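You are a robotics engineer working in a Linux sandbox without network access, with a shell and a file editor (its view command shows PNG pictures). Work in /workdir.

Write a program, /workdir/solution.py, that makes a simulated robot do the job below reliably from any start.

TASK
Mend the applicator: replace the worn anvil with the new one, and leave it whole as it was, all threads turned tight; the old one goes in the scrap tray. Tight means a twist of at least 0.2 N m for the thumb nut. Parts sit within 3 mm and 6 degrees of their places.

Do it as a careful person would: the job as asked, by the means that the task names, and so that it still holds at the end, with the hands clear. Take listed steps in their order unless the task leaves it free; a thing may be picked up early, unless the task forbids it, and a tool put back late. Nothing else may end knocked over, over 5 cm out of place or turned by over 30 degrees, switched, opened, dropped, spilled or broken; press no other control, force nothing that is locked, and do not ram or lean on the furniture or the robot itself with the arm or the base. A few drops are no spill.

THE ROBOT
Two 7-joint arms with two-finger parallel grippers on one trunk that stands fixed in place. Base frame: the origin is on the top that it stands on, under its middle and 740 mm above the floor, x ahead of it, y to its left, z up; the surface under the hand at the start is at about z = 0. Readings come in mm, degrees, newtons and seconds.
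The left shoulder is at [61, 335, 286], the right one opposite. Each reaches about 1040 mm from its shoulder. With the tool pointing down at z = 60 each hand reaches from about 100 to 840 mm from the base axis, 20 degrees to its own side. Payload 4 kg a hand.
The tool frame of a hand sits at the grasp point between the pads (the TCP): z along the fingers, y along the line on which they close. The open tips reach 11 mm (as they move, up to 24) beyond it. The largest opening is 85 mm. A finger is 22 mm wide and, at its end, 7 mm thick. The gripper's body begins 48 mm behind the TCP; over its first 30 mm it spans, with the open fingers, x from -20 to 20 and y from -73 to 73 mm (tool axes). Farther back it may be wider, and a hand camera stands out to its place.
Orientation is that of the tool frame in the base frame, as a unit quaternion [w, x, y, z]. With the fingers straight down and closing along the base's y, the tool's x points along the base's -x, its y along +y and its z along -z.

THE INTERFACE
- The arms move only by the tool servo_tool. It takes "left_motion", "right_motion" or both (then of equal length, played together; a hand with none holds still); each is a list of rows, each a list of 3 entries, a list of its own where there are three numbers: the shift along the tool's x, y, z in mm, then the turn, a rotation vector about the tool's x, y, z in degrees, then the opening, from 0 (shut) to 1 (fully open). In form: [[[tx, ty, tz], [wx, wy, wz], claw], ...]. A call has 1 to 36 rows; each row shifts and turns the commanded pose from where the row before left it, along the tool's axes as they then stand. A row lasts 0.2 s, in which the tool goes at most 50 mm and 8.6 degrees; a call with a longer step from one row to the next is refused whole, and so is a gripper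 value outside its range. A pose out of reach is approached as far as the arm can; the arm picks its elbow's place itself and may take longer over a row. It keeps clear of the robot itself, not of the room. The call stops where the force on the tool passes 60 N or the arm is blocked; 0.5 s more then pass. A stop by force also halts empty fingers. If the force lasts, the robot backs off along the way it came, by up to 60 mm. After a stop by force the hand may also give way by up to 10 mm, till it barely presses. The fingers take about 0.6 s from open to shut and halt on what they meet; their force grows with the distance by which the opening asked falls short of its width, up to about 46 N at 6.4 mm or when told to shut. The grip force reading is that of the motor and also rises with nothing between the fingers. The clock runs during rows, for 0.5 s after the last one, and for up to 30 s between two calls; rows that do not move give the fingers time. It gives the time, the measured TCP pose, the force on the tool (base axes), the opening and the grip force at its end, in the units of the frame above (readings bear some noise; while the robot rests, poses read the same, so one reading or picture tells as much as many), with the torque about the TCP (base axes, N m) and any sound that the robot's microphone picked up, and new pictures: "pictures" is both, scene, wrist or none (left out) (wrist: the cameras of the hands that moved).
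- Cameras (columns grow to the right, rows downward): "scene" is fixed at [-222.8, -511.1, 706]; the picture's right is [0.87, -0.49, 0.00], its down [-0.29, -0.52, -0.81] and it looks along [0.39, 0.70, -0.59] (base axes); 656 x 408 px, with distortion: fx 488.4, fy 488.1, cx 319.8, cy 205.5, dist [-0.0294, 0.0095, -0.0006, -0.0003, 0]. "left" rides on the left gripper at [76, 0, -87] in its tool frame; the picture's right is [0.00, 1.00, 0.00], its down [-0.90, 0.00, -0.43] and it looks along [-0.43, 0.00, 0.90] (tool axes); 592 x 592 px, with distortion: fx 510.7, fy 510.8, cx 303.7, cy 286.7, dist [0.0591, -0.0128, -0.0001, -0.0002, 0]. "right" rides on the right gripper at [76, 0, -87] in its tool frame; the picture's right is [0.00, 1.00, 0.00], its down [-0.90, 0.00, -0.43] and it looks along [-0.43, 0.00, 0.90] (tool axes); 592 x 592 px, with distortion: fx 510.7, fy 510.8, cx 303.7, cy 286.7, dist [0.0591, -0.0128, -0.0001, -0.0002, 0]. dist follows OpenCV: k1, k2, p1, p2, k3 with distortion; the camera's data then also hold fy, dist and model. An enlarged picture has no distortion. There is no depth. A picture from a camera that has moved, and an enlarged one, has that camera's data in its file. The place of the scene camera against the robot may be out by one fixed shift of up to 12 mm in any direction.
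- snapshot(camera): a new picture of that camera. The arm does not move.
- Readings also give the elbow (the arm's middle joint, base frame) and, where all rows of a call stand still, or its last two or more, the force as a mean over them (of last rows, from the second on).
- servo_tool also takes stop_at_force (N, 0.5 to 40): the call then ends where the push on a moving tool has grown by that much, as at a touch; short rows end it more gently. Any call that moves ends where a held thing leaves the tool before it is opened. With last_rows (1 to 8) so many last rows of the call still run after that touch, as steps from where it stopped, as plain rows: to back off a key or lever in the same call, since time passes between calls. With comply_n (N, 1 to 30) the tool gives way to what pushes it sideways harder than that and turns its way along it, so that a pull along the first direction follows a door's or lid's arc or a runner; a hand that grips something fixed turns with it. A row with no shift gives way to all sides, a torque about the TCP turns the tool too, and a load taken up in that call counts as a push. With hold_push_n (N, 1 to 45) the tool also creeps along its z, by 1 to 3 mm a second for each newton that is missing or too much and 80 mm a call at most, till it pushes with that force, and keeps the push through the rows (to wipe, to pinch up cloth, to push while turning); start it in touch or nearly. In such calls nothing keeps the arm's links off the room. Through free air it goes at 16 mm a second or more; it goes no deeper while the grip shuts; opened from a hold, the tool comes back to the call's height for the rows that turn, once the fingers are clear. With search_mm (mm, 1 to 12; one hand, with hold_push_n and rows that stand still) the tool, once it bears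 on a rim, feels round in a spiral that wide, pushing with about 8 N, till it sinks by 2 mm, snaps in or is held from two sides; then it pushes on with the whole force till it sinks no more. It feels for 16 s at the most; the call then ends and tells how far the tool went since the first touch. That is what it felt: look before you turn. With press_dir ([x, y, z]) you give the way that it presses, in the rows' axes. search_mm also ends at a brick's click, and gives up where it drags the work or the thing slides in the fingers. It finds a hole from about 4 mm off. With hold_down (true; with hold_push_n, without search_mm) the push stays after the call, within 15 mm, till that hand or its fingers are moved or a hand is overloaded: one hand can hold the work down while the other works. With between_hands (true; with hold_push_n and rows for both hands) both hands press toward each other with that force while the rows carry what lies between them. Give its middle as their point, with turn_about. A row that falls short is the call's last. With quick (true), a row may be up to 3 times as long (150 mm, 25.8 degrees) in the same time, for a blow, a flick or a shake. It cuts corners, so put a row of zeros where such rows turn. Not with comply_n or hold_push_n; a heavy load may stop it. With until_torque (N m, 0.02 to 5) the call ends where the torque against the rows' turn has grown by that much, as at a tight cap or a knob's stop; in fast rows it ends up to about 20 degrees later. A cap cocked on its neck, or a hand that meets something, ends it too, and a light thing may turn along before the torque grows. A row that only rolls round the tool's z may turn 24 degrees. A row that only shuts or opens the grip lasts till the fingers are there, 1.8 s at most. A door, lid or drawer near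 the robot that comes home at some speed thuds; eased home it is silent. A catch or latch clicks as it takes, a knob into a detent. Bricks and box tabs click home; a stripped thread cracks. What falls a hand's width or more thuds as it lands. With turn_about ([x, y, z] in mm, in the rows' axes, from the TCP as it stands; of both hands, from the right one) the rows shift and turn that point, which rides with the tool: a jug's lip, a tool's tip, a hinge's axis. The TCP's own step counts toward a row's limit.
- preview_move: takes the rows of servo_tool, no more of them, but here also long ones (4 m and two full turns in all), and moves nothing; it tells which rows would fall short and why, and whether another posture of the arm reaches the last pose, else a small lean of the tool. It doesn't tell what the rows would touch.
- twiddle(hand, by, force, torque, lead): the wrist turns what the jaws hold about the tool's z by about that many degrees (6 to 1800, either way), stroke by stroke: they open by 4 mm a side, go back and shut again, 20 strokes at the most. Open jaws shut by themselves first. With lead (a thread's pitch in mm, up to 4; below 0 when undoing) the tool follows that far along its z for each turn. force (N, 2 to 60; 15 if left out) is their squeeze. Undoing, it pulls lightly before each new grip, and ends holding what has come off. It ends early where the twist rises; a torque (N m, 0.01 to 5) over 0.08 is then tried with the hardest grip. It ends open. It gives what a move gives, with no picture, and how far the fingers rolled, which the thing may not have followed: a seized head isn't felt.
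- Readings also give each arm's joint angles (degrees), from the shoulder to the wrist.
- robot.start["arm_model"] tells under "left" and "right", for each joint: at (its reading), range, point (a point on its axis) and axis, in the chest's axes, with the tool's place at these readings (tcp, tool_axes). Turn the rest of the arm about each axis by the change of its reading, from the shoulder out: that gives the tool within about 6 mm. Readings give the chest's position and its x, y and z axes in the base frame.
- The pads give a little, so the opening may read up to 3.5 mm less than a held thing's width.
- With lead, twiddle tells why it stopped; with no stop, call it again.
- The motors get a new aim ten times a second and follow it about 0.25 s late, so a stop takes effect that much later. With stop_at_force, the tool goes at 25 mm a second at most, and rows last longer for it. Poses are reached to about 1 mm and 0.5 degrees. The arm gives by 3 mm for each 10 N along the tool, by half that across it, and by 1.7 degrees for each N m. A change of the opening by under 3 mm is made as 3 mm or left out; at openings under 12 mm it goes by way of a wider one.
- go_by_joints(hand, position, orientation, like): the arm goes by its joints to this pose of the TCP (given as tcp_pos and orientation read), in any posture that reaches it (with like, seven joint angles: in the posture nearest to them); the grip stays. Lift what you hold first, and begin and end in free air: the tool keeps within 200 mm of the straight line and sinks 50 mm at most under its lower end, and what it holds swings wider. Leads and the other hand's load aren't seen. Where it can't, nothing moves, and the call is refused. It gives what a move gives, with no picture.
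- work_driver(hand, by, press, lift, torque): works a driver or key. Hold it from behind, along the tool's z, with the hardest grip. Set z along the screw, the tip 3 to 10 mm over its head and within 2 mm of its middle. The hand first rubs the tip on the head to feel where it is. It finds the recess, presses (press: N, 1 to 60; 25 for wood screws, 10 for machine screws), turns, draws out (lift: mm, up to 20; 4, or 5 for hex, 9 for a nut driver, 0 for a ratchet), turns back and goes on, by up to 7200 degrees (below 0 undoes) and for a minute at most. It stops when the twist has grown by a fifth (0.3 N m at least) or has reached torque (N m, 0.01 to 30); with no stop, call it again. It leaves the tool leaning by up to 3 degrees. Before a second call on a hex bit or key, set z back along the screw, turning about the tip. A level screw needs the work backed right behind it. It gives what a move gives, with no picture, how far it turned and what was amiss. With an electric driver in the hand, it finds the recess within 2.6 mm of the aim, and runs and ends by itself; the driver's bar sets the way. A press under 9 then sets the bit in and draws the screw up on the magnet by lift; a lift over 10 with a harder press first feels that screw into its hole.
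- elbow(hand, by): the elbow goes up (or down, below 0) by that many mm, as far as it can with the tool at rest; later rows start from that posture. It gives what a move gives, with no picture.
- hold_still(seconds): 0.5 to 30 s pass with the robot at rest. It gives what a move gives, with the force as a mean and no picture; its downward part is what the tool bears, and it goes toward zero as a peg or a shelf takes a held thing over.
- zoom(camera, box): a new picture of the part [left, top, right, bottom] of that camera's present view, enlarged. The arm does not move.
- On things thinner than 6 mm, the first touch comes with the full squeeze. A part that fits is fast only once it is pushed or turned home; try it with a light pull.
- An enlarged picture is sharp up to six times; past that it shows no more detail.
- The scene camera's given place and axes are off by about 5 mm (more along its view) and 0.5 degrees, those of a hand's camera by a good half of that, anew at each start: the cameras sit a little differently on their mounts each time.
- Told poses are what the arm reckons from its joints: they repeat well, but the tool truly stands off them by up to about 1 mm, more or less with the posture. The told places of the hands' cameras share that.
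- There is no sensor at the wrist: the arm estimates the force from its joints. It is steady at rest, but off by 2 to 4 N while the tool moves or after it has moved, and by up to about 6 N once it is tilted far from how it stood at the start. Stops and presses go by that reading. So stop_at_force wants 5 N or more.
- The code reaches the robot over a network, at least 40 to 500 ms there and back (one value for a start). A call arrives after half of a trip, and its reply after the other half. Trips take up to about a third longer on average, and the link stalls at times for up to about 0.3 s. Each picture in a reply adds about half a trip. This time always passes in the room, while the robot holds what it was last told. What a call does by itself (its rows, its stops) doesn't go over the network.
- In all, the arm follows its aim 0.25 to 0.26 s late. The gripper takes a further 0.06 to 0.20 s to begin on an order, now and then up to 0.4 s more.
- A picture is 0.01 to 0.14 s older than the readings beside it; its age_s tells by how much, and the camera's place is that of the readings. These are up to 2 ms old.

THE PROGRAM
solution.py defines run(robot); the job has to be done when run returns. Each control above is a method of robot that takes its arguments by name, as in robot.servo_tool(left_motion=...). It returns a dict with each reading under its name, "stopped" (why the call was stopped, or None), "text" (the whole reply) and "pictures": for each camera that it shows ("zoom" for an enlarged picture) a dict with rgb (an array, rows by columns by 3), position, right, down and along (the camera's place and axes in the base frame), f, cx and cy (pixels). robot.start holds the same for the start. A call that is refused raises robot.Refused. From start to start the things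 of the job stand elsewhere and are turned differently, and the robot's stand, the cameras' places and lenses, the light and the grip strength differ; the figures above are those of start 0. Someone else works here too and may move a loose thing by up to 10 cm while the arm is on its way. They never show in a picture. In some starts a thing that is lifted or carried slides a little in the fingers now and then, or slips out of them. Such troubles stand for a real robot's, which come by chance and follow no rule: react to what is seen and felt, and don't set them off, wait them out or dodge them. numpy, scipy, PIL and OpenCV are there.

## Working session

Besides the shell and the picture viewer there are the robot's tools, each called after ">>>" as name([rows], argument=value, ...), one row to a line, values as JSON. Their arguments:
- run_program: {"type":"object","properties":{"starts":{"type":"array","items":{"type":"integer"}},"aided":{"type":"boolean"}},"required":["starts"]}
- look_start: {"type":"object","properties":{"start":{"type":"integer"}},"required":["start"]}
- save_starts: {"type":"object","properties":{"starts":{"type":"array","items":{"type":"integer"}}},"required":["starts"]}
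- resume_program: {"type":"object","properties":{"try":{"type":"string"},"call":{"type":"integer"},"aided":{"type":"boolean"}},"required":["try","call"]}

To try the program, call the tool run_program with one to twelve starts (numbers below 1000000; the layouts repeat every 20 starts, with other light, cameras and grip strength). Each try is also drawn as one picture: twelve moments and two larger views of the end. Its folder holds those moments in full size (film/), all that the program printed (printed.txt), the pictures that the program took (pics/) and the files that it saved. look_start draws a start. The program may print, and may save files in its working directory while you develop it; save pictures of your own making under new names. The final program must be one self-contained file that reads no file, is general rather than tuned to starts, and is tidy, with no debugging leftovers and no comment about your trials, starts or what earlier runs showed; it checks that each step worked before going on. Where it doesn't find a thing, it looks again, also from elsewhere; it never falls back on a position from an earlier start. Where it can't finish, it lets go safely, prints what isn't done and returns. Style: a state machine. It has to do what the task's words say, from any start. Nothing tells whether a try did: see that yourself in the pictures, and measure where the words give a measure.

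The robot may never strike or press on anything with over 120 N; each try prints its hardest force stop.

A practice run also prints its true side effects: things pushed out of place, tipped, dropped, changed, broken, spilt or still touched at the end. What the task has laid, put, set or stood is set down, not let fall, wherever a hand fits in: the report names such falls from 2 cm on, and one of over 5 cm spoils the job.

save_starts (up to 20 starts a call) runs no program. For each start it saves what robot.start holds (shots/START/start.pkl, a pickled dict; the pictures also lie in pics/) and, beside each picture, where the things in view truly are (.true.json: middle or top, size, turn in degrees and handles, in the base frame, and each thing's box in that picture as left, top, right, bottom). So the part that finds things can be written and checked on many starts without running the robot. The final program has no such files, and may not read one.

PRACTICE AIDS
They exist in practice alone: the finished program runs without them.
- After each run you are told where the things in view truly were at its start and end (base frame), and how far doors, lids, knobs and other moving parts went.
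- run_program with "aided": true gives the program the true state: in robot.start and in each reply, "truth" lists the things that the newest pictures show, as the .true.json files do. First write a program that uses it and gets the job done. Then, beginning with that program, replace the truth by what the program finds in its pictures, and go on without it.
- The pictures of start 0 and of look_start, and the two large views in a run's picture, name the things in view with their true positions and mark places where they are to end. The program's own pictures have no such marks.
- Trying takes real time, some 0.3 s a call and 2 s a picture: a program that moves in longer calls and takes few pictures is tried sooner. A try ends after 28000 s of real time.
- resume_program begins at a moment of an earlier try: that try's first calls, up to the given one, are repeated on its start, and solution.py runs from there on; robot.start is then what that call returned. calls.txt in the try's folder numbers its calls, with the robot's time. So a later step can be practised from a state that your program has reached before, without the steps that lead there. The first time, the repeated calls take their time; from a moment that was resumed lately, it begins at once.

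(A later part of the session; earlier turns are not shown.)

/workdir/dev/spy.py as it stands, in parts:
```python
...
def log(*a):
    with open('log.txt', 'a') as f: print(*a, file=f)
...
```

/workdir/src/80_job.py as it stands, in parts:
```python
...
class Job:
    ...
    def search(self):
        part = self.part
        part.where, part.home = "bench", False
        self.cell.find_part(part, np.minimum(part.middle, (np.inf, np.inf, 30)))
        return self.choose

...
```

```bash
cd /workdir; cat src/70_cell.py
```

```text
# ---------------------------------------------------------------- what the robot knows of the bench

LOOKOUTS = [downward(place, yaw) for place, yaw in (
    ((230, 230, 340), 0), ((210, 50, 340), -90), ((380, -100, 340), -90), ((200, 170, 340), -175),
    ((130, 90, 340), -215), ((120, 20, 340), -20), ((190, 230, 340), -110), ((250, -20, 340), -150))]
HUBS = [(170, 60), (250, 20), (200, 160)]

# How far a thing may be off what is known of it: in mm along, and degrees about, three axes.
ON_BENCH = (3, 3, 0.4, 0.05, 0.05, 5)
IN_NEST = (1, 1, 0.5, 0.05, 0.05, 0.5)
IN_SEAT = (0.7, 0.7, 0.4, 0.2, 0.2, 1)
OVER_SEAT = (1, 1, 5, 3, 3, 2)
IN_HAND = (0.8, 0.3, 0.5, 0.2, 0.5, 0.8)
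SLID = (2.5, 0.3, 4, 0.3, 6, 2.5)
FALLEN = (2, 2, 3, 7, 7, 7)


class Cell:
    """The things on the bench, and the ways of looking at them and moving among them."""

    def __init__(self, arm):
        self.arm, self.parts, self.held, self.hold = arm, {}, None, None
        self.fixtures, self.ground, self.frame, self.nest, self.tray = [TRUNK], None, None, None, None

    def bodies(self, *without):
        """Everything known that is not in the hand."""
        return [body for body in (*self.fixtures, *self.parts.values())
                if body is not self.held and body not in without]

    def seated(self):
        return [part for part in self.parts.values() if part.where == "seat"]

    def off_seat(self, part):
        """The part's pose, seen from its seat."""
        return (self.frame.pose @ part.seat).inverse() @ part.pose

    def holds(self):
        return self.held is not None and abs(self.arm.width - self.held.kind.width) < 3

    # Seeing

    def look(self, point=None, half=None):
        view = self.arm.look(point, half)
        if self.held:
            self.held.pose = self.arm.aim @ self.hold
            view.near_bodies.append(Body(self.held.shape, self.held.pose))
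        return view

    def look_at(self, body, margin=12):
        if body is self.held:
            body.pose = self.arm.aim @ self.hold
        return self.look(body.middle, body.shape.radius + margin)

    def sees(self, view, body, *spreads, axes=Pose()):
        """Fits the body to the picture; says whether it is there. If not, its pose is kept.
        A wider spread, given second, counts only where it fits clearly better."""
        others, needed, found = self.bodies(body), 0.25, None
        for spread in spreads:
            trial = Body(body.shape, body.pose)
            support = fit([view], trial, others, spread, axes)
            if support > needed and (body is self.held or agreement([view], trial, others) > 0.3):
                needed, found = support + 0.1, trial.pose
            else:
                needed = max(needed, 0.35)
        body.pose = found or body.pose
        return found is not None

    def sees_frame(self, view):
        """Fits the frame to the picture, and with it all that sits in it."""
        seated, inward = self.seated(), self.frame.pose.inverse()
        whole = Body(Shape(*FRAME.solids, *(solid.moved(inward @ part.pose)
                                            for part in seated for solid in part.shape.solids)), self.nest.pose)
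        if fit([view], whole, self.bodies(self.frame, *seated), IN_NEST) < 0.2:
            return False
        for part in seated:
            part.pose = whole.pose @ inward @ part.pose
        self.frame.pose = whole.pose
        return True

    def sees_held(self, view):
        """Fits the held part to the picture, and notes how it lies in the hand."""
        view.near_bodies.pop()
        found = self.holds() and self.sees(view, self.held, IN_HAND, SLID, axes=self.arm.aim)
        self.hold = self.arm.aim.inverse() @ self.held.pose
        view.near_bodies.append(Body(self.held.shape, self.held.pose))
        return found

    def sees_in_place(self, part):
        """Takes a close picture; says whether the part is about where it is thought to be."""
        if part.where != "seat":
            return self.sees(self.look_at(part), part, ON_BENCH)
        view = self.look_at(part, 45)
        return self.sees_frame(view) and self.sees(view, part, IN_SEAT, OVER_SEAT)

    # Moving

    def route(self, goal, then=(), load=None):
        """Poses that lead up, across and down to the goal, clear of everything; or None.

        The arm must be able to go on through `then`. `load` is points that ride with the tool.
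        """
        room, points = Room(self.bodies()), hand_points(round(self.arm.opening))
        if self.held:
            load = self.hold.points(self.held.shape.outline)
        points = points if load is None else np.vstack([points, load])
        room.allow(self.arm.aim.raised(max(0, 290 - self.arm.aim.points(points)[:, 2].min())).points(points))
        refusals = 0
        for spare, level, hub in itertools.product((10, 0), (80, 120, 165, 220, 290), (None, *HUBS)):
            across = [pose.raised(max(0, level - pose.points(points)[:, 2].min())) for pose in (self.arm.aim, goal)]
            if hub:
                across[1:1] = [Pose((*hub, pose.p[2]), pose.R) for pose in across]
            if room.clears(glide(across, 15, 6), points, spare):
                if self.arm.reaches([*across, goal, *then]):
                    return [*across, across[-1], goal]
                refusals += 1
                if refusals == 5:
                    break
        return None

    def go_to(self, goal):
        """Goes there if there is a clear way; says whether there was."""
        route = self.route(goal)
        if route:
            self.arm.move(*route)
            self.arm.lift_elbow()
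        return bool(route)

    def travel(self, goal):
        if not self.go_to(goal):
            raise Setback("no clear way leads to the next pose")

    # Planning

    def room_for(self, part, at_seat):
        """The room for handling a part. At its seat its grasps are known to clear the applicator,
        and the new anvil is not handled till the frame is bare."""
        ignored = self.seated() if at_seat or part.name == "new anvil" else []
        return Room(self.bodies(part, *ignored, self.frame if at_seat else None))

    def places(self, part, destination, rest):
        """Poses of a part at a destination, the best first."""
        if destination == "seat":
            return [self.frame.pose @ part.seat]
        if destination == "tray":
            return tray_places(self.tray)
        free = self.ground.bare & ~Room(self.bodies(part)).footprints()
        return parking_places(part, rest, free, {self.tray, self.parts["new anvil"]} - {part})

    def leaves_room(self, part, place, rest, room):
        """Whether, with a part parked there, both it and the new anvil can still be taken."""
        kind, anvil = part.kind, self.parts["new anvil"]
        if anvil is not part and anvil.where == "bench" and anvil.grasp:
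            if not Room([Body(part.shape, place)]).admits(anvil.pose @ anvil.grasp, WIDEST / 2):
                return False
        onward = kind.turning_grasps(rest) or kind.grasps[:2]
        return any(room.admits(place @ grasp, kind.opening, 4, 125) for grasp in onward)

    def place_for(self, part, grasp, destination, rest, spare=0.0):
        """A pose of the part, so resting, to which this grasp can bring it; or None.
        With no room to spare, the finger tips may touch down a little before the part does."""
        if destination == "bench" and lean_of(rest @ grasp) > STEEPEST:
            return None
        room, opening = self.room_for(part, destination == "seat"), part.kind.opening
        load, early = grasp.inverse().points(part.shape.outline), 0 if spare > 0 else 3
        fitting = (place @ grasp for place in itertools.islice(self.places(part, destination, rest), 5000)
                   if room.admits(place.raised(early) @ grasp, opening, spare, 125)
                   and room.clears([place.raised(z) @ grasp for z in (25, 50, 75)], hand_points(opening))
                   and (destination != "bench" or self.leaves_room(part, place, rest, room)))
        refused = []
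        for tool in fitting:
            if all(distance > 60 or angle > 25 for distance, angle in map(tool.gap_to, refused)):
                if self.route(tool.raised(40), [tool, tool @ HOVER], load):
                    return tool @ grasp.inverse()
                refused.append(tool)
                if len(refused) == 8:
                    break
        return None

    def plan(self, part, destination):
        """Sets the part's grasp for a move, and gives its destination: the one asked for, or the
        bench if no grasp suits both ends and it has to be righted or taken from a better place."""
        kind, at_seat = part.kind, part.where == "seat"
        room, poses = self.room_for(part, at_seat), [part.pose] if at_seat else part.alike(part.pose)
        moves = [(destination, kind.rests[0], kind.grasps)]
        moves += [("bench", rest, kind.grasps if at_seat else kind.pinches) for rest in kind.rests]
        for spare, (goal, rest, grasps) in itertools.product((0, -4.5), moves):
            holds = [(pose, grasp) for grasp in grasps for pose in poses
                     if max(lean_of(pose @ grasp), lean_of(rest @ grasp)) < STEEPEST]
            holds.sort(key=lambda hold: round(max(lean_of(hold[0] @ hold[1]), lean_of(rest @ hold[1])) / 5
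                                              + max(0, winding_of(hold[0] @ hold[1]) - 120) / 25))
            fitting = (hold for hold in holds if room.admits(hold[0] @ hold[1], kind.opening, spare))
            for pose, grasp in itertools.islice(fitting, 12):
                if (self.route(pose @ grasp @ HOVER, [pose @ grasp])
                        and self.place_for(part, grasp, goal, rest, 0 if goal == "seat" else 4 + spare)):
                    part.pose, part.grasp = pose, grasp
                    return goal
        raise Setback(f"no grasp of the {part.name} has room")

    # Searching

    def open_up(self):
        """Gets the empty fingers out of the picture."""
        if not self.held and self.arm.opening < WIDEST:
            self.arm.grip(WIDEST)

    def lookouts(self):
        """Goes from one high viewpoint to the next, and yields a picture from each."""
        for pose in sorted(LOOKOUTS[:4], key=lambda pose: self.arm.aim.gap_to(pose)[1]) + LOOKOUTS[4:]:
            if self.go_to(pose):
                self.open_up()
                yield self.look()

    def views_round(self, target, half=None):
        """Yields pictures of so many mm round a point, from up to three sides."""
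        relaxed, known = relaxed_yaw(downward(target, 0)), self.bodies()
        sides, room = ((-85, -105, -60), (0, -25, 25), (100, 75, 125)), Room(known)
        for windings in sides[::-1] if coordinates(self.arm.aim)[5] > relaxed else sides:
            for lean, distance, winding in itertools.product((0, -20, 15), (290, 400), windings):
                tool = downward((0, 0, 0), relaxed + winding) @ Pose(R=rotation("y", lean))
                tool = tool.shifted(target - (tool @ self.arm.mount).points((0, 0, distance)))
                eye = (tool @ self.arm.mount).p
                if (in_easy_reach(tool) and room.clears([tool], hand_points(WIDEST))
                        and trace(known, eye, unit([target - eye]))[0] > distance - 100 and self.go_to(tool)):
                    self.open_up()
                    yield self.look(target, half) if half else self.look()
                    break

    def examine(self, body, near, rests, period, tilts=(), guesses=()):
        """Looks for a body near a point: at the guessed poses, in its rests, or else at any of the tilts."""
        views, known = list(self.views_round(near, 2.5 * body.shape.radius + 15)), self.bodies(body)
        lattice, found = Lattice(views, body.shape, near, known, self.ground), []

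        def try_poses(poses, spread, handicap=0.0):
            for trial in (Body(body.shape, pose) for pose in poses):
                merit = fit(views, trial, known, spread) - handicap
                if merit > 0.27 and agreement(views, trial, known) > 0.3:
                    found.append((merit, trial.pose))

        if views:
            resting = lattice.likely_poses(spins_of([rest.R for rest in rests], period), 5, resting=True)
            try_poses(guesses, OVER_SEAT)
            try_poses(resting, ON_BENCH)
            if tilts and len(views) > 1 and all(merit < 0.55 for merit, _ in found):
                leaning = lattice.likely_poses(spins_of(tilts, period), 8, resting=False)
                try_poses(resting[:2] + leaning, FALLEN, handicap=0.08)
        if found:
            body.pose = max(found, key=lambda entry: entry[0])[1]
        return bool(found)

    def find(self, body, rests, period, tilts=(), near=None):
        """Searches the bench for a body, first round a point if one is given; says whether it is found."""
        first = [] if near is None else itertools.islice(self.views_round(near), 1)
        tried = []
        for view in itertools.chain(first, self.lookouts()):
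            for odds, pose, _ in candidates([view], body.shape, rests, period, self.bodies(body), self.ground):
                point = pose.points(body.shape.middle)
                if odds > 0.25 and all(np.linalg.norm(point - other) > 1.5 * body.shape.radius for other in tried):
                    tried.append(point)
                    if self.examine(body, point, rests, period, tilts):
                        return True
        return False

    def find_tray(self, near=None):
        if not self.find(self.tray, [Pose()], 180, near=near):
            raise Setback("the scrap tray is not to be seen")

    def find_part(self, part, near=None):
        """Finds a part that has fallen or been moved, and notes where it now is."""
        kind, seat = part.kind, self.frame.pose @ part.seat
        ways = kind.rests, kind.period, kind.tilts()
        by_seat = near is not None and np.linalg.norm((near - seat.p)[:2]) < 40
        if not (by_seat and self.examine(part, seat.points(part.shape.middle), *ways, [seat, seat.raised(7)])
                or self.find(part, *ways, near)):
            raise Setback(f"the {part.name} is not to be found")
        part.pose = min(part.alike(part.pose), key=lambda pose: seat.gap_to(pose)[1])
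        off, in_tray = self.off_seat(part), self.tray.pose.inverse().points(part.middle)
        if np.hypot(*off.p[:2]) < 4 and part.pose.p[2] < kind.mouth - 1 and seat.gap_to(part.pose)[1] < 15:
            part.where = "seat"
        elif part.name == "worn anvil" and np.all(np.abs(in_tray) < (45, 60, 35)):
            part.where = "tray"
        else:
            part.where = "bench"

    def survey(self):
        """Finds the leaflet, the applicator and the bare bench, and calibrates the camera."""
        views = []
        for view in self.lookouts():
            views.append(view)
            if len(views) < 4:
                continue
            self.arm.camera.balance(views)
            self.ground, leaflet = Ground(views), find_leaflet(views)
            self.fixtures = [TRUNK, leaflet] if leaflet else [TRUNK]
            found = candidates(views, APPLICATOR, [Pose()], 360, self.fixtures, self.ground)
            if leaflet and found and found[0][0] > 1:
                break
        else:
            raise Setback("the applicator or its leaflet is not to be seen")
        _, pose, view = found[0]
        applicator = Body(APPLICATOR, pose)
        fit([view], applicator, self.fixtures, (4, 4, 2, 0.05, 0.05, 4))
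        finger_views = [self.arm.look_at_fingers()]
        views = list(self.views_round(applicator.pose.points((0, 0, 55)), 110))
        finger_views.append(self.arm.look_at_fingers())
        if len(views) < 2 or calibrate(views, applicator, finger_views) < 0.35 or abs(applicator.pose.p[2]) > 3:
            raise Setback("the camera could not be calibrated on the applicator")
        self.frame, self.nest = Body(FRAME, applicator.pose), Body(NEST, applicator.pose)
        self.fixtures += [self.frame, self.nest]
        for name in KINDS.keys() - {"new anvil"}:
            self.parts[name] = part = Part(name, Pose(), "seat")
            part.pose = self.frame.pose @ part.seat
```

```bash
cd /workdir; cat src/80_job.py
```

```text
# ---------------------------------------------------------------- the job

COVERS = ["keeper", "guide", "far nut", "near nut", "ram"]
LIGHT_GRIP = NUT_KIND.width - 3.5
TIGHT = 0.2  # N m: the twist that a nut must withstand
PULL = 15  # N: enough to lift any part, too little to lift the frame
MOST_MOVES, MOST_SETBACKS = 60, 20


class Job:
    """The state machine. Each state is a method that gives the next state, or None at the end."""

    def __init__(self, robot):
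        self.robot, self.arm = robot, Arm(robot)
        self.cell = Cell(self.arm)
        self.part = self.destination = self.goal = None
        self.moves = self.setbacks = 0

    def run(self):
        state = self.prepare
        while state:
            try:
                state = state()
            except (Setback, self.robot.Refused) as trouble:
                print(f"{state.__name__}: {trouble}")
                self.setbacks += 1
                if state == self.give_up:
                    state = self.report
                else:
                    state = self.recover if self.setbacks <= MOST_SETBACKS else self.give_up

    # Getting ready

    def prepare(self):
        self.arm.stow_other_arm()
        self.arm.move(self.arm.aim.raised(max(0, 360 - self.arm.aim.p[2])))
        return self.survey

    def survey(self):
        cell = self.cell = Cell(self.arm)
        cell.survey()
        cell.tray, anvil = Body(TRAY, Pose()), Part("new anvil", Pose(), "bench")
        cell.find_tray()
        cell.fixtures.append(cell.tray)
        cell.find_part(anvil)
        cell.parts[anvil.name], self.arm.opening = anvil, anvil.kind.opening
        cell.plan(anvil, "seat")
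        return self.choose

    def choose(self):
        """Picks the next part to move: what has fallen, then off from the top down, then on from
        the bottom up."""
        parts = self.cell.parts
        moves = [(name, "bench") for name, part in parts.items() if part.where == "bench" and not part.stands()]
        if parts["worn anvil"].where != "tray":
            moves += [(name, "bench") for name in COVERS[::-1] if parts[name].where == "seat"]
            moves.append(("worn anvil", "tray"))
        else:
            moves += [(name, "seat") for name in ["new anvil", *COVERS] if not parts[name].home]
        if not moves:
            return self.finish
        self.part, self.destination = parts[moves[0][0]], moves[0][1]
        self.moves += 1
        return self.plan if self.moves <= MOST_MOVES else self.give_up

    # Taking a part

    def plan(self):
        self.arm.opening = self.part.kind.opening
        self.destination = self.cell.plan(self.part, self.destination)
        return self.approach

    def approach(self):
        cell, part = self.cell, self.part
        expected = part.pose
        cell.travel(part.pose @ part.grasp @ HOVER)
        if not cell.sees_in_place(part):
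            raise Setback(f"the {part.name} is not where it was")
        distance, angle = expected.gap_to(part.pose)
        return self.choose if distance > 5 or angle > 8 else self.take

    def take(self):
        part, arm = self.part, self.arm
        tool, part.home = part.pose @ part.grasp, False
        arm.move(tool @ HOVER, tool @ Pose((0, 0, -28)))
        if arm.feel(tool, 12) > 2.5:
            raise Setback(f"the fingers met something on their way to the {part.name}")
        if part.where == "seat" and part.kind is NUT_KIND:
            return self.screw_on if self.destination == "seat" else self.unscrew
        return self.lift

    def stroke_ends(self, axis):
        """How far, either way, the hand has room to turn from this pose round a nut."""
        room, ends = self.cell.room_for(self.part, True), []
        for way in (-1, 1):
            poses = {}
            for turn in way * np.arange(12, 130, 12):
                if not room.admits(axis.spun(turn), WIDEST / 2, winding=125):
                    break
                poses[turn] = [axis.spun(turn), axis.spun(turn).raised(130)]
            ends.append(next((turn for turn in reversed(poses) if self.arm.reaches(poses[turn])), 0))
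        if ends[1] - ends[0] < 30:
            raise Setback("the hand has no room to turn the nut")
        return ends

    def nut_axis(self, rise):
        """The upright hand's pose round the nut, once that has risen so far off its seat."""
        part = self.part
        tool = part.pose @ part.grasp
        return downward(tool.p, coordinates(tool)[5]).raised(rise - self.cell.off_seat(part).p[2])

    def unscrew(self):
        arm, part = self.arm, self.part
        rise, grip = self.cell.off_seat(part).p[2], 0
        back, forth = self.stroke_ends(self.nut_axis(rise))
        while rise < THREAD + 4 * PITCH:
            axis = self.nut_axis(min(rise, THREAD))
            arm.wind(axis.spun(back), NUT_KIND.opening)
            rise += PITCH * arm.wind(axis.spun(forth), grip) / 360
            grip = LIGHT_GRIP
            if rise > THREAD and arm.feel(arm.aim.raised(6), 10, slack=3) < 3:
                part.pose = arm.aim @ part.grasp.inverse()
                return self.lift
        raise Setback(f"the {part.name} does not come off")

    def lift(self):
        cell, part, arm = self.cell, self.part, self.arm
        arm.grip(0)
        if abs(arm.width - part.kind.width) > 3:
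            raise Setback(f"the fingers closed to {arm.width:.0f} mm on the {part.name}")
        free = arm.aim @ HOVER
        if part.where == "seat":
            free = arm.aim.raised(max(0, cell.frame.pose.p[2] + part.kind.mouth + 8 - part.pose.p[2]))
        cell.held, cell.hold, part.where = part, part.grasp.inverse(), "hand"
        if arm.feel(free, PULL, slack=4) > 4:
            raise Setback(f"the {part.name} is held fast")
        if not cell.sees_held(cell.look_at(part)):
            raise Setback(f"the {part.name} is not to be seen in the hand")
        return self.carry

    # Putting it somewhere

    def carry(self):
        cell, part = self.cell, self.part
        rests = part.kind.rests if self.destination == "bench" else part.kind.rests[:1]
        places = (cell.place_for(part, cell.hold.inverse(), self.destination, rest, spare)
                  for rest in rests for spare in (4, 0))
        self.goal = next(filter(None, places), None)
        if self.goal is None:
            raise Setback(f"the hand cannot bring the {part.name} to the {self.destination}")
        above = {"bench": 25, "tray": 55, "seat": part.kind.mouth + 15 - part.seat.p[2]}[self.destination]
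        cell.travel(self.goal.raised(above) @ cell.hold.inverse())
        return self.insert if self.destination == "seat" else self.set_down

    def set_down(self):
        cell, part, arm = self.cell, self.part, self.arm
        if self.destination == "tray":
            expected = cell.tray.pose
            if not cell.sees(cell.look(), cell.tray, ON_BENCH):
                cell.find_tray(cell.tray.middle)
            if expected.gap_to(cell.tray.pose)[0] > 5:
                return self.carry
        if not cell.sees_held(cell.look_at(part)) and not cell.holds():
            raise Setback(f"the {part.name} has left the hand")
        tool = self.goal @ cell.hold.inverse()
        arm.move(tool.raised(arm.aim.p[2] - tool.p[2]))
        if arm.feel(tool.raised(-4), 8, slack=7) > 9:
            cell.ground.bare &= ~Room([Body(part.shape, self.goal)]).footprints()
            raise Setback(f"the {part.name} met something above the {self.destination}")
        return self.release

    def insert(self):
        cell, part, arm = self.cell, self.part, self.arm
        depth = THREAD - 0.9 if part.kind is NUT_KIND else 0
        above = part.kind.mouth + 4 - part.seat.p[2] - depth
        for attempt, nudge in enumerate(((0, 0), (0, 0), (0, 0.8), (0, -0.8), (0.8, 0), (-0.8, 0))):
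            for _ in range(3):
                view = cell.look_at(part, 45)
                if not cell.sees_held(view) or not cell.sees_frame(view):
                    raise Setback(f"the {part.name} and its seat are not both to be seen")
                if part.grasp.gap_to(cell.hold.inverse())[1] > (4 if attempt else 10):
                    raise Setback(f"the {part.name} has turned in the fingers")
                self.goal = cell.frame.pose @ part.seat.shifted((*nudge, depth))
                tool = self.goal @ cell.hold.inverse()
                distance, angle = arm.aim.gap_to(tool.raised(above))
                if distance < 0.5 and angle < 0.4:
                    break
                arm.move(tool.raised(above))
            if arm.feel(tool.raised(-3), 12, slack=5) < 5:
                return self.release
            arm.move(tool.raised(above))
        raise Setback(f"the {part.name} does not go into its seat")

    def screw_on(self):
        """Runs the nut down with a light grip. It may take up to a turn for the thread to catch."""
        arm, rise = self.arm, self.cell.off_seat(self.part).p[2]
        back, forth = self.stroke_ends(self.nut_axis(rise))
        while rise > -1.2 * PITCH:
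            axis = self.nut_axis(max(rise, 0))
            arm.wind(axis.spun(forth), NUT_KIND.opening)
            rise -= PITCH * arm.wind(axis.spun(back), LIGHT_GRIP) / 360
        return self.tighten

    def tighten(self):
        """Turns the nut with the hardest grip till the pads slip on it, which limits the twist.
        That twist is measured against the readings of the open hand, in two strokes."""
        arm, part, axis = self.arm, self.part, self.nut_axis(0)
        back, forth = self.stroke_ends(axis)
        arm.wind(axis.spun(back), NUT_KIND.opening)
        idle, tight_strokes = [], 0
        for _ in range(10):
            idle += arm.twists_along(min(48, forth - back), 6)
            arm.grip(0)
            twists = arm.twists_along(-min(48, forth - back))
            arm.grip(NUT_KIND.opening)
            tight_strokes += np.percentile(twists, 75) - np.mean(idle) > TIGHT
            if tight_strokes == 2:
                self.goal, part.home = part.pose.raised(-self.cell.off_seat(part).p[2]), True
                return self.release
        raise Setback(f"the {part.name} does not get tight")

    def release(self):
        cell, part, arm = self.cell, self.part, self.arm
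        tight, part.home, part.pose = part.home, False, self.goal
        arm.grip(part.kind.opening)
        cell.held, part.where = None, self.destination
        arm.move(arm.aim @ HOVER, step=20)
        if not cell.sees_in_place(part):
            raise Setback(f"the {part.name} is not where it was put")
        part.home = (part.where == "seat" and (tight or part.kind is not NUT_KIND)
                     and abs(cell.off_seat(part).p[2]) < 3.5)
        return self.choose

    # After a setback

    def recover(self):
        """Gets the hand clear. A part that is still in it is put on the bench, to be taken anew."""
        cell, part, arm = self.cell, self.part, self.arm
        if part is None:
            return self.survey
        if cell.held:
            arm.grip(0)
            part.pose = arm.aim @ cell.hold
            rise = np.clip(part.kind.mouth + 15 - part.pose.p[2], 0, 70)
            if cell.holds() and arm.feel(arm.aim.raised(rise), PULL, slack=4) < 4:
                self.destination = "bench"
                return self.carry
        cell.held = None
        arm.grip(part.kind.opening if arm.width > 5 else 0)
        if arm.aim.p[2] < 200:
            arm.feel(arm.aim @ HOVER, PULL)
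        return self.search

    def search(self):
        part = self.part
        part.where, part.home = "bench", False
        self.cell.find_part(part, np.minimum(part.middle, (np.inf, np.inf, 30)))
        return self.choose

    # Ending

    def finish(self):
        self.cell.travel(LOOKOUTS[1])
        return self.report

    def give_up(self):
        """Lowers what is in the hand till something bears it, lets go and draws back."""
        cell, arm = self.cell, self.arm
        if cell.holds():
            arm.feel(arm.aim.raised(-arm.aim.p[2]), 8)
            cell.held.where = "bench"
        cell.held = None
        arm.grip(min(WIDEST, arm.width + 8))
        arm.feel(arm.aim @ HOVER, PULL)
        cell.travel(LOOKOUTS[1])
        return self.report

    def report(self):
        parts = self.cell.parts
        undone = [f"the {name} is not fitted" for name in ["new anvil", *COVERS]
                  if name not in parts or not parts[name].home]
        if "worn anvil" not in parts or parts["worn anvil"].where != "tray":
            undone.insert(0, "the worn anvil is not in the scrap tray")
        print("Not done: " + "; ".join(undone) + "." if undone else
              "Done: the new anvil is in, both nuts are tight and the worn anvil is in the scrap tray.")


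def run(robot):
    Job(robot).run()
```

```bash
cd /workdir; ls dev; for f in mk.py spy.py dbg.py x_drop.py sm.py lg.sh rp.py mkres.py ed.py; do echo "=== $f"; cat dev/$f; done
```

```text
b1.py
b2.py
b3.py
b4.py
b5.py
base.py
bundle.py
c1.py
c2.py
c3.py
c4.py
d2.py
d3.py
d4.py
d5.py
dbg.py
dims.json
dims.py
dims_new.json
e1.py
e2.py
ed.py
h1.py
layouts.py
lg.sh
lib.py
mk.py
mkres.py
mont.py
n1.py
n2.py
n3.py
p1.py
p2.py
p3.py
p4.py
rp.py
slides.py
sm.py
spy.py
tints.pkl
tri.py
x_drop.py
x_tight.py
x_torque.py
=== mk.py
import sys; sys.path.insert(0,'/workdir/dev')
from lib import source
upto=sys.argv[1]; open('/workdir/solution.py','w').write(source(upto)+''.join('\n\n'+open(f'/workdir/dev/{n}.py').read() for n in sys.argv[2:]))
import py_compile; py_compile.compile('/workdir/solution.py',cfile='/tmp/x.pyc',doraise=True)
=== spy.py
# ---- dev only: logging wrapper
import pickle, time
np.set_printoptions(suppress=True, precision=1, linewidth=200)
def log(*a):
    with open('log.txt', 'a') as f: print(*a, file=f)
class Spy:
    def __init__(s, robot):
        s.r = robot; s.start = robot.start; s.Refused = robot.Refused; s.n = 0; s.truth = robot.start.get('truth', []); s.t0 = time.time(); s.width = robot.start['right_gripper_width']
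    def __getattr__(s, name):
        def call(**kw):
            s.n += 1
            try: r = getattr(s.r, name)(**kw)
            except s.Refused as e:
                log(f'  #{s.n} {name} REFUSED {e}'); raise
            if name == 'preview_move':
                if 'every row' not in r['text']: log(f'  #{s.n} preview', r['text'][:200].replace('\n', ' '))
            elif name in ('zoom', 'snapshot'):
                s.truth = r.get('truth', []); p = dict(r['pictures'].get('zoom') or r['pictures'][kw['camera']]); rgb = p.pop('rgb')
                s.pic = s.n
                pickle.dump({'pic': p, 'jpg': cv2.imencode('.jpg', rgb[..., ::-1], [cv2.IMWRITE_JPEG_QUALITY, 97])[1], 'truth': s.truth, 'width': s.width}, open(f'v{s.n:04d}.pkl', 'wb'))
                log(f'  #{s.n} zoom', kw.get('box'))
            else:
                h = 'left' if 'left_motion' in kw or kw.get('hand') == 'left' else 'right'
                s.width = r['right_gripper_width']; c = coordinates(pose_in(r, h)); extra = {k: v for k, v in kw.items() if 'motion' not in k and k != 'hand'}
                log(f'  #{s.n} t{r["time"]:.0f} {name[:5]}{len(kw.get(h + "_motion", []))} {extra or ""}', c, 'F', np.array(r[h + '_wrist_force']), 'Tz %.2f' % r[h + '_wrist_torque'][2], 'w', r[h + '_gripper_width'], r[h + '_finger_force'],
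                    'j', np.round(r[h + '_joint angles']).astype(int), 'e', np.round(r[h + '_elbow']).astype(int), r['stopped'] or '')
                more = [l for l in r['text'].split('\n') if not l.startswith(('stopped in', 'left_', 'right_', 'time', 'chest', 'right joints', 'left joints', 'truth'))]
                if more: log('     TEXT', ' | '.join(more)[:300])
            return r
        return call
STATES = 'prepare survey choose plan approach take unscrew lift carry set_down insert screw_on tighten release recover search inspect finish give_up'.split()
=== dbg.py
# ---- dev only: tracing
TRUTH = {'worn anvil': 'worn anvil', 'new anvil': 'new anvil', 'keeper': 'anvil keeper', 'guide': 'terminal guide', 'far nut': 'thumb nut', 'near nut': 'thumb nut', 'ram': 'applicator ram'}
SHAPES = {id(v): k for k, v in globals().items() if isinstance(v, Shape)}
def pstr(P):
    return f'{P.p} yaw {heading(P.R[:, 0]):.2f} tilt {np.degrees(P.R[:2, 2])}'
_fit, _agreement = fit, agreement
def fit(views, body, others, spread, axes=Pose()):
    before = body.pose; s = _fit(views, body, others, spread, axes)
    d = Pose(before.points(body.shape.middle), axes.R).inverse().points(body.middle); r = axes.R.T @ before.R @ before.turn_to(body.pose)
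    log(f'    fit {SHAPES.get(id(body.shape), "?")} sup {s:.2f} moved {np.round(d, 2).tolist()} {np.round(r, 2).tolist()} ->', pstr(body.pose))
    return s
def agreement(views, body, others):
    a = _agreement(views, body, others); log(f'    agree {a:.2f}'); return a
def dump(job, name):
    c, a = job.cell, job.arm; P = lambda p: None if p is None else (p.p, p.R)
    d = dict(state=name, call=job.robot.n, parts={n: (P(p.pose), p.where, P(p.grasp)) for n, p in c.parts.items()}, held=c.held and c.held.name, hold=P(c.hold),
             fixtures=[(SHAPES.get(id(b.shape)), P(b.pose)) for b in c.fixtures[1:]], bare=c.ground and np.packbits(c.ground.bare), bench=c.ground and np.packbits(c.ground.bench),
             error=P(a.camera.error), gain=a.camera.gain, mount=P(a.mount), aim=P(a.aim), opening=a.opening, lens={k: v for k, v in a.lens.items() if k != 'rgb'},
             more={n: dict(home=p.home) for n, p in c.parts.items()}, part=job.part and job.part.name, destination=job.destination, goal=P(job.goal))
    pickle.dump(d, open(f's{job.robot.n:04d}_{name}.pkl', 'wb'))
def traced(name, f):
    def state(job, *a):
        log(f'== {name} {job.part and job.part.name} -> {job.destination} (call {job.robot.n}, real {time.time() - job.robot.t0:.0f})')
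        if job.part:
            T = [t for t in job.robot.truth if t['name'] == TRUTH[job.part.name] and 'centre' in t]
            if T:
                t = min(T, key=lambda t: np.linalg.norm(t['centre'] - job.part.middle)); log('   TRUE', t['centre'], (t['yaw'] + 270) % 360 - 180, t['tilt'], 'mine', job.part.middle)
        dump(job, name)
        try: return f(job, *a)
        except Setback as e:
            log('!! SETBACK', name, e); raise
    state.__name__ = name; return state
for _n in STATES:
    if hasattr(Job, _n): setattr(Job, _n, traced(_n, getattr(Job, _n)))
def run(robot):
    if 'RESUME' in globals():
        import base64
        d = pickle.loads(base64.b64decode(RESUME)); robot.start.setdefault('pictures', {})['right'] = {**d['lens'], 'rgb': np.zeros((592, 592, 3))}
        if 'right_tcp_pos' not in robot.start: robot.start.update({k: v for k, v in robot.hold_still(seconds=0.5).items() if k != 'pictures'})
    job = Job(Spy(robot))
    if 'RESUME' in globals(): resume(job)
    else: job.run()
def resume(job):
    import base64
    d = pickle.loads(base64.b64decode(RESUME)); c, a = job.cell, job.arm; P = lambda t: None if t is None else Pose(*t)
    job.robot.n = d['call']; a.camera.error, a.camera.gain, a.mounts, a.aim, a.opening = P(d['error']), d['gain'], [P(d['mount'])] * 20, P(d['aim']), d['opening']
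    a.lens = {**d['lens'], 'rgb': np.zeros((592, 592, 3))}
    c.fixtures = [TRUNK] + [Body(globals()[n], P(p)) for n, p in d['fixtures']]
    for b in c.fixtures:
        if b.shape is FRAME: c.frame = b
        if b.shape is TRAY: c.tray = b
        if b.shape is NEST: c.nest = b
    for n, (p, w, g) in d['parts'].items(): c.parts[n] = Part(n, P(p), w); c.parts[n].grasp = P(g)
    for n, more in d.get('more', {}).items(): c.parts[n].__dict__.update(more)
    c.held = d['held'] and c.parts[d['held']]; c.hold = P(d['hold'])
    g = c.ground = Ground([]); n = GRID_SIZE.prod(); g.bare = np.unpackbits(d['bare'])[:n].reshape(GRID_SIZE) > 0; g.bench = np.unpackbits(d['bench'])[:n].reshape(GRID_SIZE)
    job.part, job.destination, job.goal = d['part'] and c.parts[d['part']], d['destination'], P(d['goal'])
    job.prepare = getattr(job, d['state']); job.run()
=== x_drop.py
# ---- dev only: lets parts go in mid-carry, to test the recovery
DROPPED, RNG, NOW = set(), np.random.default_rng(), {}
MOST_SETBACKS = 45
_carry, _send, _recover = Job.carry, Arm.send, Job.recover
def carry(job):
    key = job.part.name, job.destination
    NOW['drop'] = key not in DROPPED and RNG.random() < P_DROP; DROPPED.add(key); NOW['job'] = job
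    try: return _carry(job)
    finally: NOW['drop'] = False
def send(arm, rows, **stops):
    if NOW.get('drop') and len(rows) > 5:
        NOW['drop'] = False; k = int(RNG.integers(1, len(rows) - 2)); o = (NOW['job'].part.kind.width + 10) / 85
        _send(arm, rows[:k] + [[a, b, o] for a, b, _ in rows[k:k + 3]]); _send(arm, rows_through([arm.aim, arm.aim], 0))
        log(f'!! DROP {NOW["job"].part.name} at row {k} of {len(rows)}'); return 'dropped on purpose'
    return _send(arm, rows, **stops)
Job.carry, Arm.send = carry, send
def run(robot):
    job = Job(Spy(robot)); state, last = job.prepare, []
    while state:
        try: state = state()
        except (Setback, robot.Refused) as trouble:
            print(f"{state.__name__}: {trouble}"); last.append((state.__name__, str(trouble), job.part and job.part.name))
            if len(last) > 45 or len(last) > 2 and len(set(last[-3:])) == 1: return job.report()
            state = job.recover
P_DROP = 0.6
=== sm.py
"""compact summary of a batch: python dev/sm.py 020"""
import sys,glob,re,collections
for d in sorted(glob.glob(f'/workdir/runs/{sys.argv[1]}_*')):
    L=open(d+'/log.txt').read().split('\n'); seq=[]; tz=[]; el=0; ins=collections.Counter(); st=''; texts=set(); nut=[]
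    for i,l in enumerate(L):
        if l.startswith('== '):
            w=l.split(); st=w[1]; name=l.split(' ->')[0].split(' ',2)[2]; dest=l.split('-> ')[1].split()[0]; call=re.search(r'call (\d+)',l)[1]
            if st=='approach': seq.append(''.join(x[0] for x in name.split())+'>'+dest[0])
            if st=='choose' and 'nut' in name and dest=='seat' and 'TRUE' in L[i+1]: nut.append(L[i+1].split(']')[1].split()[0])
            if st=='search': seq.append('S')
            if st=='tighten': tz.append(0)
        if l.startswith('!!'): seq.append(f'!{st}@{call}')
        if st=='insert' and 'stop_at_force' in l: ins[name]+=1
        if st=='tighten' and ' servo1 ' in l and ' w 3' in l: tz[-1]+=1
        m=re.search(r" e \[([^\]]*)\]",l)
        if m and st!='prepare': el=min(el,int(m[1].split()[1]))
        if 'TEXT' in l and 'out of reach' not in l and not l.split('TEXT')[1].strip().startswith(('stops so','hardest')): texts.add(l.split('TEXT')[1].strip()[:60])
    print(d.split('_')[-1],' '.join(seq),'| tight strokes',tz,'nut yaw',nut,'ins',[f'{k}:{v}' for k,v in ins.items() if v>1],'elbow',el,list(texts),re.findall(r'real (\d+)',' '.join(L))[-1]+'s')
=== lg.sh
#!/bin/bash
# lg.sh run [from-pattern] [n lines]
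sed -E 's/stopped in row ([0-9]+) \(right hand\): /R\1 /; s/the force on the tool changed by as much as was asked/TOUCH/; s/ +/ /g; s/\[ /[/g; s/ \]/]/g; s/\{.stop_at_force.: ([0-9.]+)\}/f\1/; s/-0\.0([],])/0\1/g; s/ e \[[^]]*\]//' /workdir/runs/$1/log.txt | { if [ -n "$2" ]; then sed -n "/$2/,\$p"; else cat; fi; } | head -${3:-60} | cut -c1-${W:-190}
=== rp.py
# replay helpers
import sys,os; sys.path.insert(0,'/workdir/dev')
from lib import *
G=load(); globals().update({k:v for k,v in G.items() if not k.startswith('__')})
def PP(t): return None if t is None else Pose(*t)
def state(run,call):
    f=[f for f in sorted(glob.glob(f'/workdir/runs/{run}/s[0-9]*.pkl'),key=lambda f:(f.split('/')[-1][:5],os.path.getmtime(f))) if int(f.split('/')[-1][1:5])<call][-1]; d=pickle.load(open(f,'rb'))
    class A: pass
    a=A(); a.camera=Camera(); a.camera.error=PP(d['error']); a.camera.gain=d['gain']; a.mount=PP(d['mount']); a.aim=PP(d['aim']); a.opening=d['opening']; a.reaches=lambda p:True
    c=Cell(a); c.fixtures=[TRUNK]+[Body(G[n],PP(p)) for n,p in d['fixtures']]
    for b in c.fixtures:
        if b.shape is FRAME: c.frame=b
        if b.shape is TRAY: c.tray=b
        if b.shape is NEST: c.nest=b
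    for n,(p,w,g) in d['parts'].items(): c.parts[n]=Part(n,PP(p),w); c.parts[n].grasp=PP(g)
    for n,m in d.get('more',{}).items(): c.parts[n].__dict__.update(m)
    c.held=d['held'] and c.parts[d['held']]; c.hold=PP(d['hold']); c.d=d
    if d['bare'] is not None:
        g=c.ground=Ground([]); n=GRID_SIZE.prod(); g.bare=np.unpackbits(d['bare'])[:n].reshape(GRID_SIZE)>0; g.bench=np.unpackbits(d['bench'])[:n].reshape(GRID_SIZE)
    return c
def pic(run,call,c,width=None):
    d=pickle.load(open(f'/workdir/runs/{run}/v{call:04d}.pkl','rb')); v=View({**d['pic'],'rgb':cv2.imdecode(d['jpg'],1)[...,::-1]},c.arm.camera); v.truth=d['truth']
    c.arm.aim=v.told@c.arm.mount.inverse(); v.near_bodies=[Body(fingers_shape(round(width or d.get('width',85))),c.arm.aim)]
    if c.held: c.held.pose=c.arm.aim@c.hold; v.near_bodies.append(Body(c.held.shape,c.held.pose))
    return v
def calls(run): return [int(f[-8:-4]) for f in sorted(glob.glob(f'/workdir/runs/{run}/v*.pkl'))]
def raw(v,gamma=.75): return (255*(np.clip(v.raw[::-1,::-1,::-1],0,255)/255)**gamma).astype(np.uint8).copy()
def wire(v,bodies,near=True):
    im=raw(v)[::-1,::-1].copy(); g=np.stack(np.meshgrid(*map(np.arange,v.size)),-1).reshape(-1,2)
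    dist,which,col,nrm=trace(list(bodies)+(v.near_bodies if near else []),v.pose.p,v.rays(g)); k=(which*50+np.round(nrm@[3,5,7]/3)).reshape(v.size[::-1])
    e=(k!=np.roll(k,1,0))|(k!=np.roll(k,1,1)); im[e]=(0,255,255); return im[::-1,::-1].copy()
def pstr(P): return f'{P.p} yaw {heading(P.R[:, 0]):.2f} tilt {np.degrees(P.R[:2, 2])}'
if __name__=='__main__':
    run=sys.argv[1]; ims=[]; L=[]
    for a in sys.argv[2:]:
        if '_' in a: run=a; continue
        n=int(a.rstrip('r')); c=state(run,n+ (1 if a.endswith('n') else 0)); v=pic(run,n,c); ims.append(raw(v) if a.endswith('r') else wire(v,c.bodies()[1:])); L.append(f'{run} {a}')
    os.system('rm -f /workdir/pics/m.png'); montage(ims,min(len(ims),4),size=400 if len(ims)>3 else 500,labels=L)
=== mkres.py
import sys,base64,glob; sys.path.insert(0,'/workdir/dev')
from lib import source
run,pat=sys.argv[1:3]; f=sorted(glob.glob(f'/workdir/runs/{run}/s{pat}*.pkl'))[0]; print(f)
open('/workdir/solution.py','w').write(source()+f'\nRESUME={base64.b64encode(open(f,"rb").read())!r}\n'+''.join('\n\n'+open(f'/workdir/dev/{n}.py').read() for n in ['spy','dbg']+sys.argv[3:]))
=== ed.py
def sub(f, old, new, end=None):
    f='/workdir/src/'+[n for n in __import__('os').listdir('/workdir/src') if n.startswith(f)][0]
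    s=open(f).read()
    if end: old=s[s.index(old):s.index(end, s.index(old))]
    assert s.count(old)==1,(f,old[:50],s.count(old))
    open(f,'w').write(s.replace(old,new))
```

```bash
cd /workdir; ls runs/022_start61; ls runs/022_start61/pics | head -8; cat dev/p1.py; cat /tmp/g1.py; cat /tmp/t3.py
```

```text
calls.txt
film
film.png
log.txt
pics
printed.txt
s0000_prepare.pkl
s0003_survey.pkl
s0059_choose.pkl
s0059_plan.pkl
s0061_approach.pkl
s0064_take.pkl
s0066_lift.pkl
s0069_carry.pkl
s0073_recover.pkl
s0075_search.pkl
s0088_choose.pkl
s0088_plan.pkl
s0090_approach.pkl
s0093_take.pkl
s0095_lift.pkl
s0098_carry.pkl
s0101_set_down.pkl
s0104_release.pkl
s0107_choose.pkl
s0107_plan.pkl
s0109_approach.pkl
s0113_take.pkl
s0115_lift.pkl
s0118_recover.pkl
s0120_carry.pkl
s0124_set_down.pkl
s0128_recover.pkl
s0130_carry.pkl
s0134_set_down.pkl
s0138_recover.pkl
s0140_carry.pkl
s0149_set_down.pkl
solution.py
v0006.pkl
v0009.pkl
v0012.pkl
v0015.pkl
v0017.pkl
v0021.pkl
v0024.pkl
v0027.pkl
v0029.pkl
v0033.pkl
v0036.pkl
v0039.pkl
v0042.pkl
v0045.pkl
v0048.pkl
v0051.pkl
v0054.pkl
v0057.pkl
v0064.pkl
v0069.pkl
v0079.pkl
v0082.pkl
v0085.pkl
v0088.pkl
v0093.pkl
v0098.pkl
v0102.pkl
v0107.pkl
v0113.pkl
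v0118.pkl
v0125.pkl
v0135.pkl
v0150.pkl
000_left.json
000_left.png
000_right.json
000_right.png
000_scene.json
000_scene.png
007_zoom.json
007_zoom.png
import sys; sys.path.insert(0,'/workdir/dev')
import c1, time
from c1 import truth_scene, view_of, dirname
from lib import *
G=load(); globals().update({k:v for k,v in G.items() if not k.startswith('__')})
class FakeArm:
    def __init__(s): s.aim=downward((200,60,340),-90); s.opening=85
    def reaches(s,poses): return True
def scene(s):
    T=truth_scene(s); job=Job.__new__(Job); job.arm=FakeArm(); c=job.cell=Cell(job.arm); cam=c1.Camera()
    V=[view_of(f'{dirname(s)}/{n}',cam) for n in('sC','sA','sB') if glob.glob(f'/workdir/runs/{dirname(s)}/{n}.pkl')]; cam.balance(V); c.ground=c1.Ground(V)
    P=lambda b:Pose(b.pose.p,b.pose.R)
    c.frame=Body(FRAME,P(T[0])); c.tray=Body(TRAY,P(T[8])); c.nest=Body(NEST,P(T[0])); c.fixtures=[TRUNK,Body(LEAFLET,P(T[9])),c.frame,c.nest,c.tray]; job.moves=0; job.part=None
    for n in KINDS:
        p=c.parts[n]=Part(n,Pose(),'seat'); p.pose=c.frame.pose@p.seat
    c.parts['new anvil'].pose=P(T[10]); c.parts['new anvil'].where='bench'; c.parts['new anvil'].home=False
    return job
def draw(job,label):
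    c=job.cell; h=Room(c.bodies()).footprints()*40.; im=np.full((*h.shape,3),255,np.uint8); im[~c.ground.bare]=(200,200,255); im[h>0]=np.clip(220-h[h>0,None]*1.5,0,255)
    for n,p in c.parts.items():
        if p.where!='seat':
            r,k=cells_of(p.pose.points(p.shape.outline)); im[r,k]={'ram':(255,0,0),'guide':(0,160,255),'keeper':(0,0,0),'new anvil':(0,200,0),'worn anvil':(0,0,255)}.get(n,(200,0,200))
    im=im[50:230,80:330][::-1,::-1].copy(); im=cv2.resize(im,None,fx=1.5,fy=1.5,interpolation=cv2.INTER_NEAREST); cv2.putText(im,label,(3,14),0,.5,(0,0,200),1); return im
if __name__=='__main__':
  for s in map(int,sys.argv[1:]):
    job=scene(s); c=job.cell; out=[]; t0=time.time(); im=None
    try:
        job.arm.opening=30; job.part=c.parts['new anvil']; c.plan(job.part,'seat')
        for k in range(20):
            if job.choose()==job.finish: break
            want=job.destination; job.arm.opening=job.part.kind.opening; job.plan(); p=job.part; tool=p.pose@p.grasp; job.arm.aim=tool
            c.held,c.hold,p.where=p,p.grasp.inverse(),'hand'; job.arm.aim=tool.raised(50); goal=c.place_for(p,p.grasp,job.destination,p.kind.rests[0],4) or c.place_for(p,p.grasp,job.destination,p.kind.rests[0],0)
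            assert c.route(goal.raised(40)@p.grasp),'route'
            p.pose,p.where,c.held=goal,job.destination,None; p.home=p.where=='seat'; job.arm.aim=goal@p.grasp@HOVER
            if 'anvil' in p.name: a,b=coordinates(tool),coordinates(goal@p.grasp); out.append(f'{p.name[:3]}>{job.destination} lean{np.hypot(*a[3:5]):.0f} y{a[5]:.0f}>{b[5]:.0f}')
            if p.where=='tray': im=draw(job,str(s%20))
    except (Setback,AssertionError) as e: out.append('FAIL '+job.part.name+' '+str(e))
    cv2.imwrite(f'/tmp/plan{s%20:02d}.png',draw(job,str(s%20)) if im is None else im); print(s%20,'%.0fs'%(time.time()-t0),'; '.join(out),flush=True)
import sys; sys.path.insert(0,'/workdir/dev')
from rp import *
run='020_start43'; c=state(run,269); part=c.parts['worn anvil']; kind=part.kind
names={id(v):k for k,v in G.items() if isinstance(v,Shape)}
bodies=c.bodies(part)
for pose in part.alike(part.pose):
    for g in kind.pinches:
        t=pose@g
        if lean_of(t)>62: continue
        path=[t@Pose(HOVER.p*s) for s in (0,.33,.67,1)]; path+= [path[-1].raised(r) for r in (25,50)]
        pts=np.vstack([p.points(hand_points(kind.opening)) for p in path])
        d={names.get(id(b.shape),'trunk'):round(min(s.moved(b.pose).distance(pts).min() for s in b.shape.solids),1) for b in bodies}
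        print(np.round(coordinates(t)), in_easy_reach(t), round(pts[:,2].min(),1), {k:v for k,v in d.items() if v<4}, round(lean_of(g)))
import sys,time; sys.path.insert(0,'/workdir/dev')
from rp import *
_fit=G['fit']
def fit(views,b,o,sp,axes=Pose()):
    s=_fit(views,b,o,sp,axes); print('      %.2f'%s,'B' if sp==ON_BENCH else 'F' if sp==FALLEN else 'S',pstr(b.pose)); return s
G['fit']=fit
def ex(run,st,pics,name,near,guess=False):
    c=state(run,st); c.held=None; V=[pic(run,n,c) for n in pics]; c.views_round=lambda *a:iter(V); t0=time.time()
    if name=='tray': b=c.tray; ok=c.examine(b,np.array(near,float),[Pose()],180)
    else:
        b=c.parts[name]; k=b.kind; seat=c.frame.pose@b.seat; ok=c.examine(b,np.array(near,float),k.rests,k.period,k.tilts(),[seat,seat.raised(7)] if guess else [])
    print(run,name,ok,pstr(b.pose),'%.1fs'%(time.time()-t0))
if __name__=='__main__':
    ex('016_start45',56,[52],'new anvil',(12,250,25))
    ex('016_start45',56,[42,45],'tray',(175,-115,20))
    ex('016_start55',170,[170,173,176],'far nut',(168,204,69),True)
    c=state('016_start43',266); c.held=None; c.tray.pose=Pose(c.tray.middle*[1,1,0],rotation('z',heading(c.tray.pose.R[:,0]))); p=c.parts['worn anvil']
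    for n in (265,268,271,274):
        print(n,[(round(o,2),P.points(p.shape.middle).round().tolist()) for o,P,_ in candidates([pic('016_start43',n,c)],p.shape,p.kind.rests,180,c.bodies(p),c.ground)[:4]])
```

```bash
cd /workdir; for d in runs/01[5-9]_* runs/02*; do python - "$d" <<'E'
import sys,re
d=sys.argv[1]
try: L=open(d+'/log.txt').read().split('\n')
except: sys.exit()
st='';drop=-99
for i,l in enumerate(L):
    if l.startswith('== '): st=l; si=i
    if 'left the tool' in l and l.startswith('  #') and not any('DROP' in x for x in L[i:i+4]) and ('unscrew' not in st and 'screw_on' not in st and 'tighten' not in st):
        m=re.search(r'#(\d+) t(\d+) (\S+) .*?\[([^\]]*)\]',l)
        # where it ended
        nxt=[x for x in L[i:] if x.startswith('== ') or 'TRUE' in x]
        k=[j for j,x in enumerate(nxt) if x.startswith('== choose')]
        end=nxt[k[0]+1] if k and len(nxt)>k[0]+1 else ''
        print(d[5:],st[3:st.index('(')],m[1],m[2],m[3],' '.join(m[4].split()[:3]),'|',re.sub(' +',' ',end)[:70])
E
done
```

```text
015_start45 carry near nut -> bench  104 197 servo31 130.7 117. 199.1 | 
016_start42 carry far nut -> bench  186 385 servo19 243.8 142.3 200.7 |  TRUE [179.0, 274.0, 88.0] -6.0 0 mine [179.2 271.7 87.6]
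016_start47 recover near nut -> bench  116 235 servo5 68.8 95.9 130. |  TRUE [69.0, 96.0, 76.0] 4.0 0 mine [68.6 96.2 76.4]
016_start47 carry far nut -> bench  244 471 servo19 75.8 199. 233.2 |  TRUE [69.0, 204.0, 76.0] -3.0 0 mine [ 68.6 204.7 76.9]
016_start47 lift worn anvil -> tray  328 576 servo4 60.8 150.6 95.7 |  TRUE [69.0, 150.0, 50.0] 0.0 0 mine [ 68.8 150.7 50.8]
016_start55 carry far nut -> bench  163 374 servo27 168.3 210. 201.7 |  TRUE [168.0, 203.0, 76.0] -45.0 0 mine [168.3 204.2 76.7]
020_start43 carry worn anvil -> tray  246 488 servo22 118.7 -22.8 164.5 |  TRUE [82.0, 28.0, 14.0] -180.0 86 mine [81.3 27.9 14.9]
020_start54 recover new anvil -> seat  296 608 servo9 168.1 199.6 104.8 |  TRUE [168.0, 200.0, 50.0] 0.0 0 mine [168.8 200.2 50. ]
020_start59 carry guide -> bench  200 418 servo18 163.9 140.1 145.7 |  TRUE [168.0, 200.0, 54.0] 0.0 0 mine [167.1 200.2 54. ]
020_start59 carry guide -> seat  358 631 servo17 141.6 47.1 146.4 |  TRUE [180.0, 32.0, 4.0] -90.0 0 mine [179.1 32.3 3.7]
020_start59 lift far nut -> seat  407 695 servo10 556.8 -165.2 78.7 |  TRUE [558.0, -164.0, 11.0] 84.0 0 mine [ 556.4 -163.6 10.7]
022_start62 lift guide -> bench  277 506 servo6 168.1 158.4 98.4 |  TRUE [168.0, 200.0, 54.0] 0.0 0 mine [167.9 200.1 53.6]
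022_start66 carry ram -> bench  123 232 servo14 310.4 -130.6 118. |  TRUE [264.0, -92.0, 17.0] -2.0 84 mine [264.6 -91. 17.5]
022_start66 lift ram -> bench  153 292 servo9 268.7 -155.4 75.2 |  TRUE [270.0, -110.0, 17.0] -3.0 84 mine [ 270.6 -108.8 17.5]
022_start76 carry far nut -> bench  175 379 servo24 320. 16.2 198.7 |  TRUE [297.0, 48.0, 11.0] 81.0 0 mine [296.6 49. 10.3]
```

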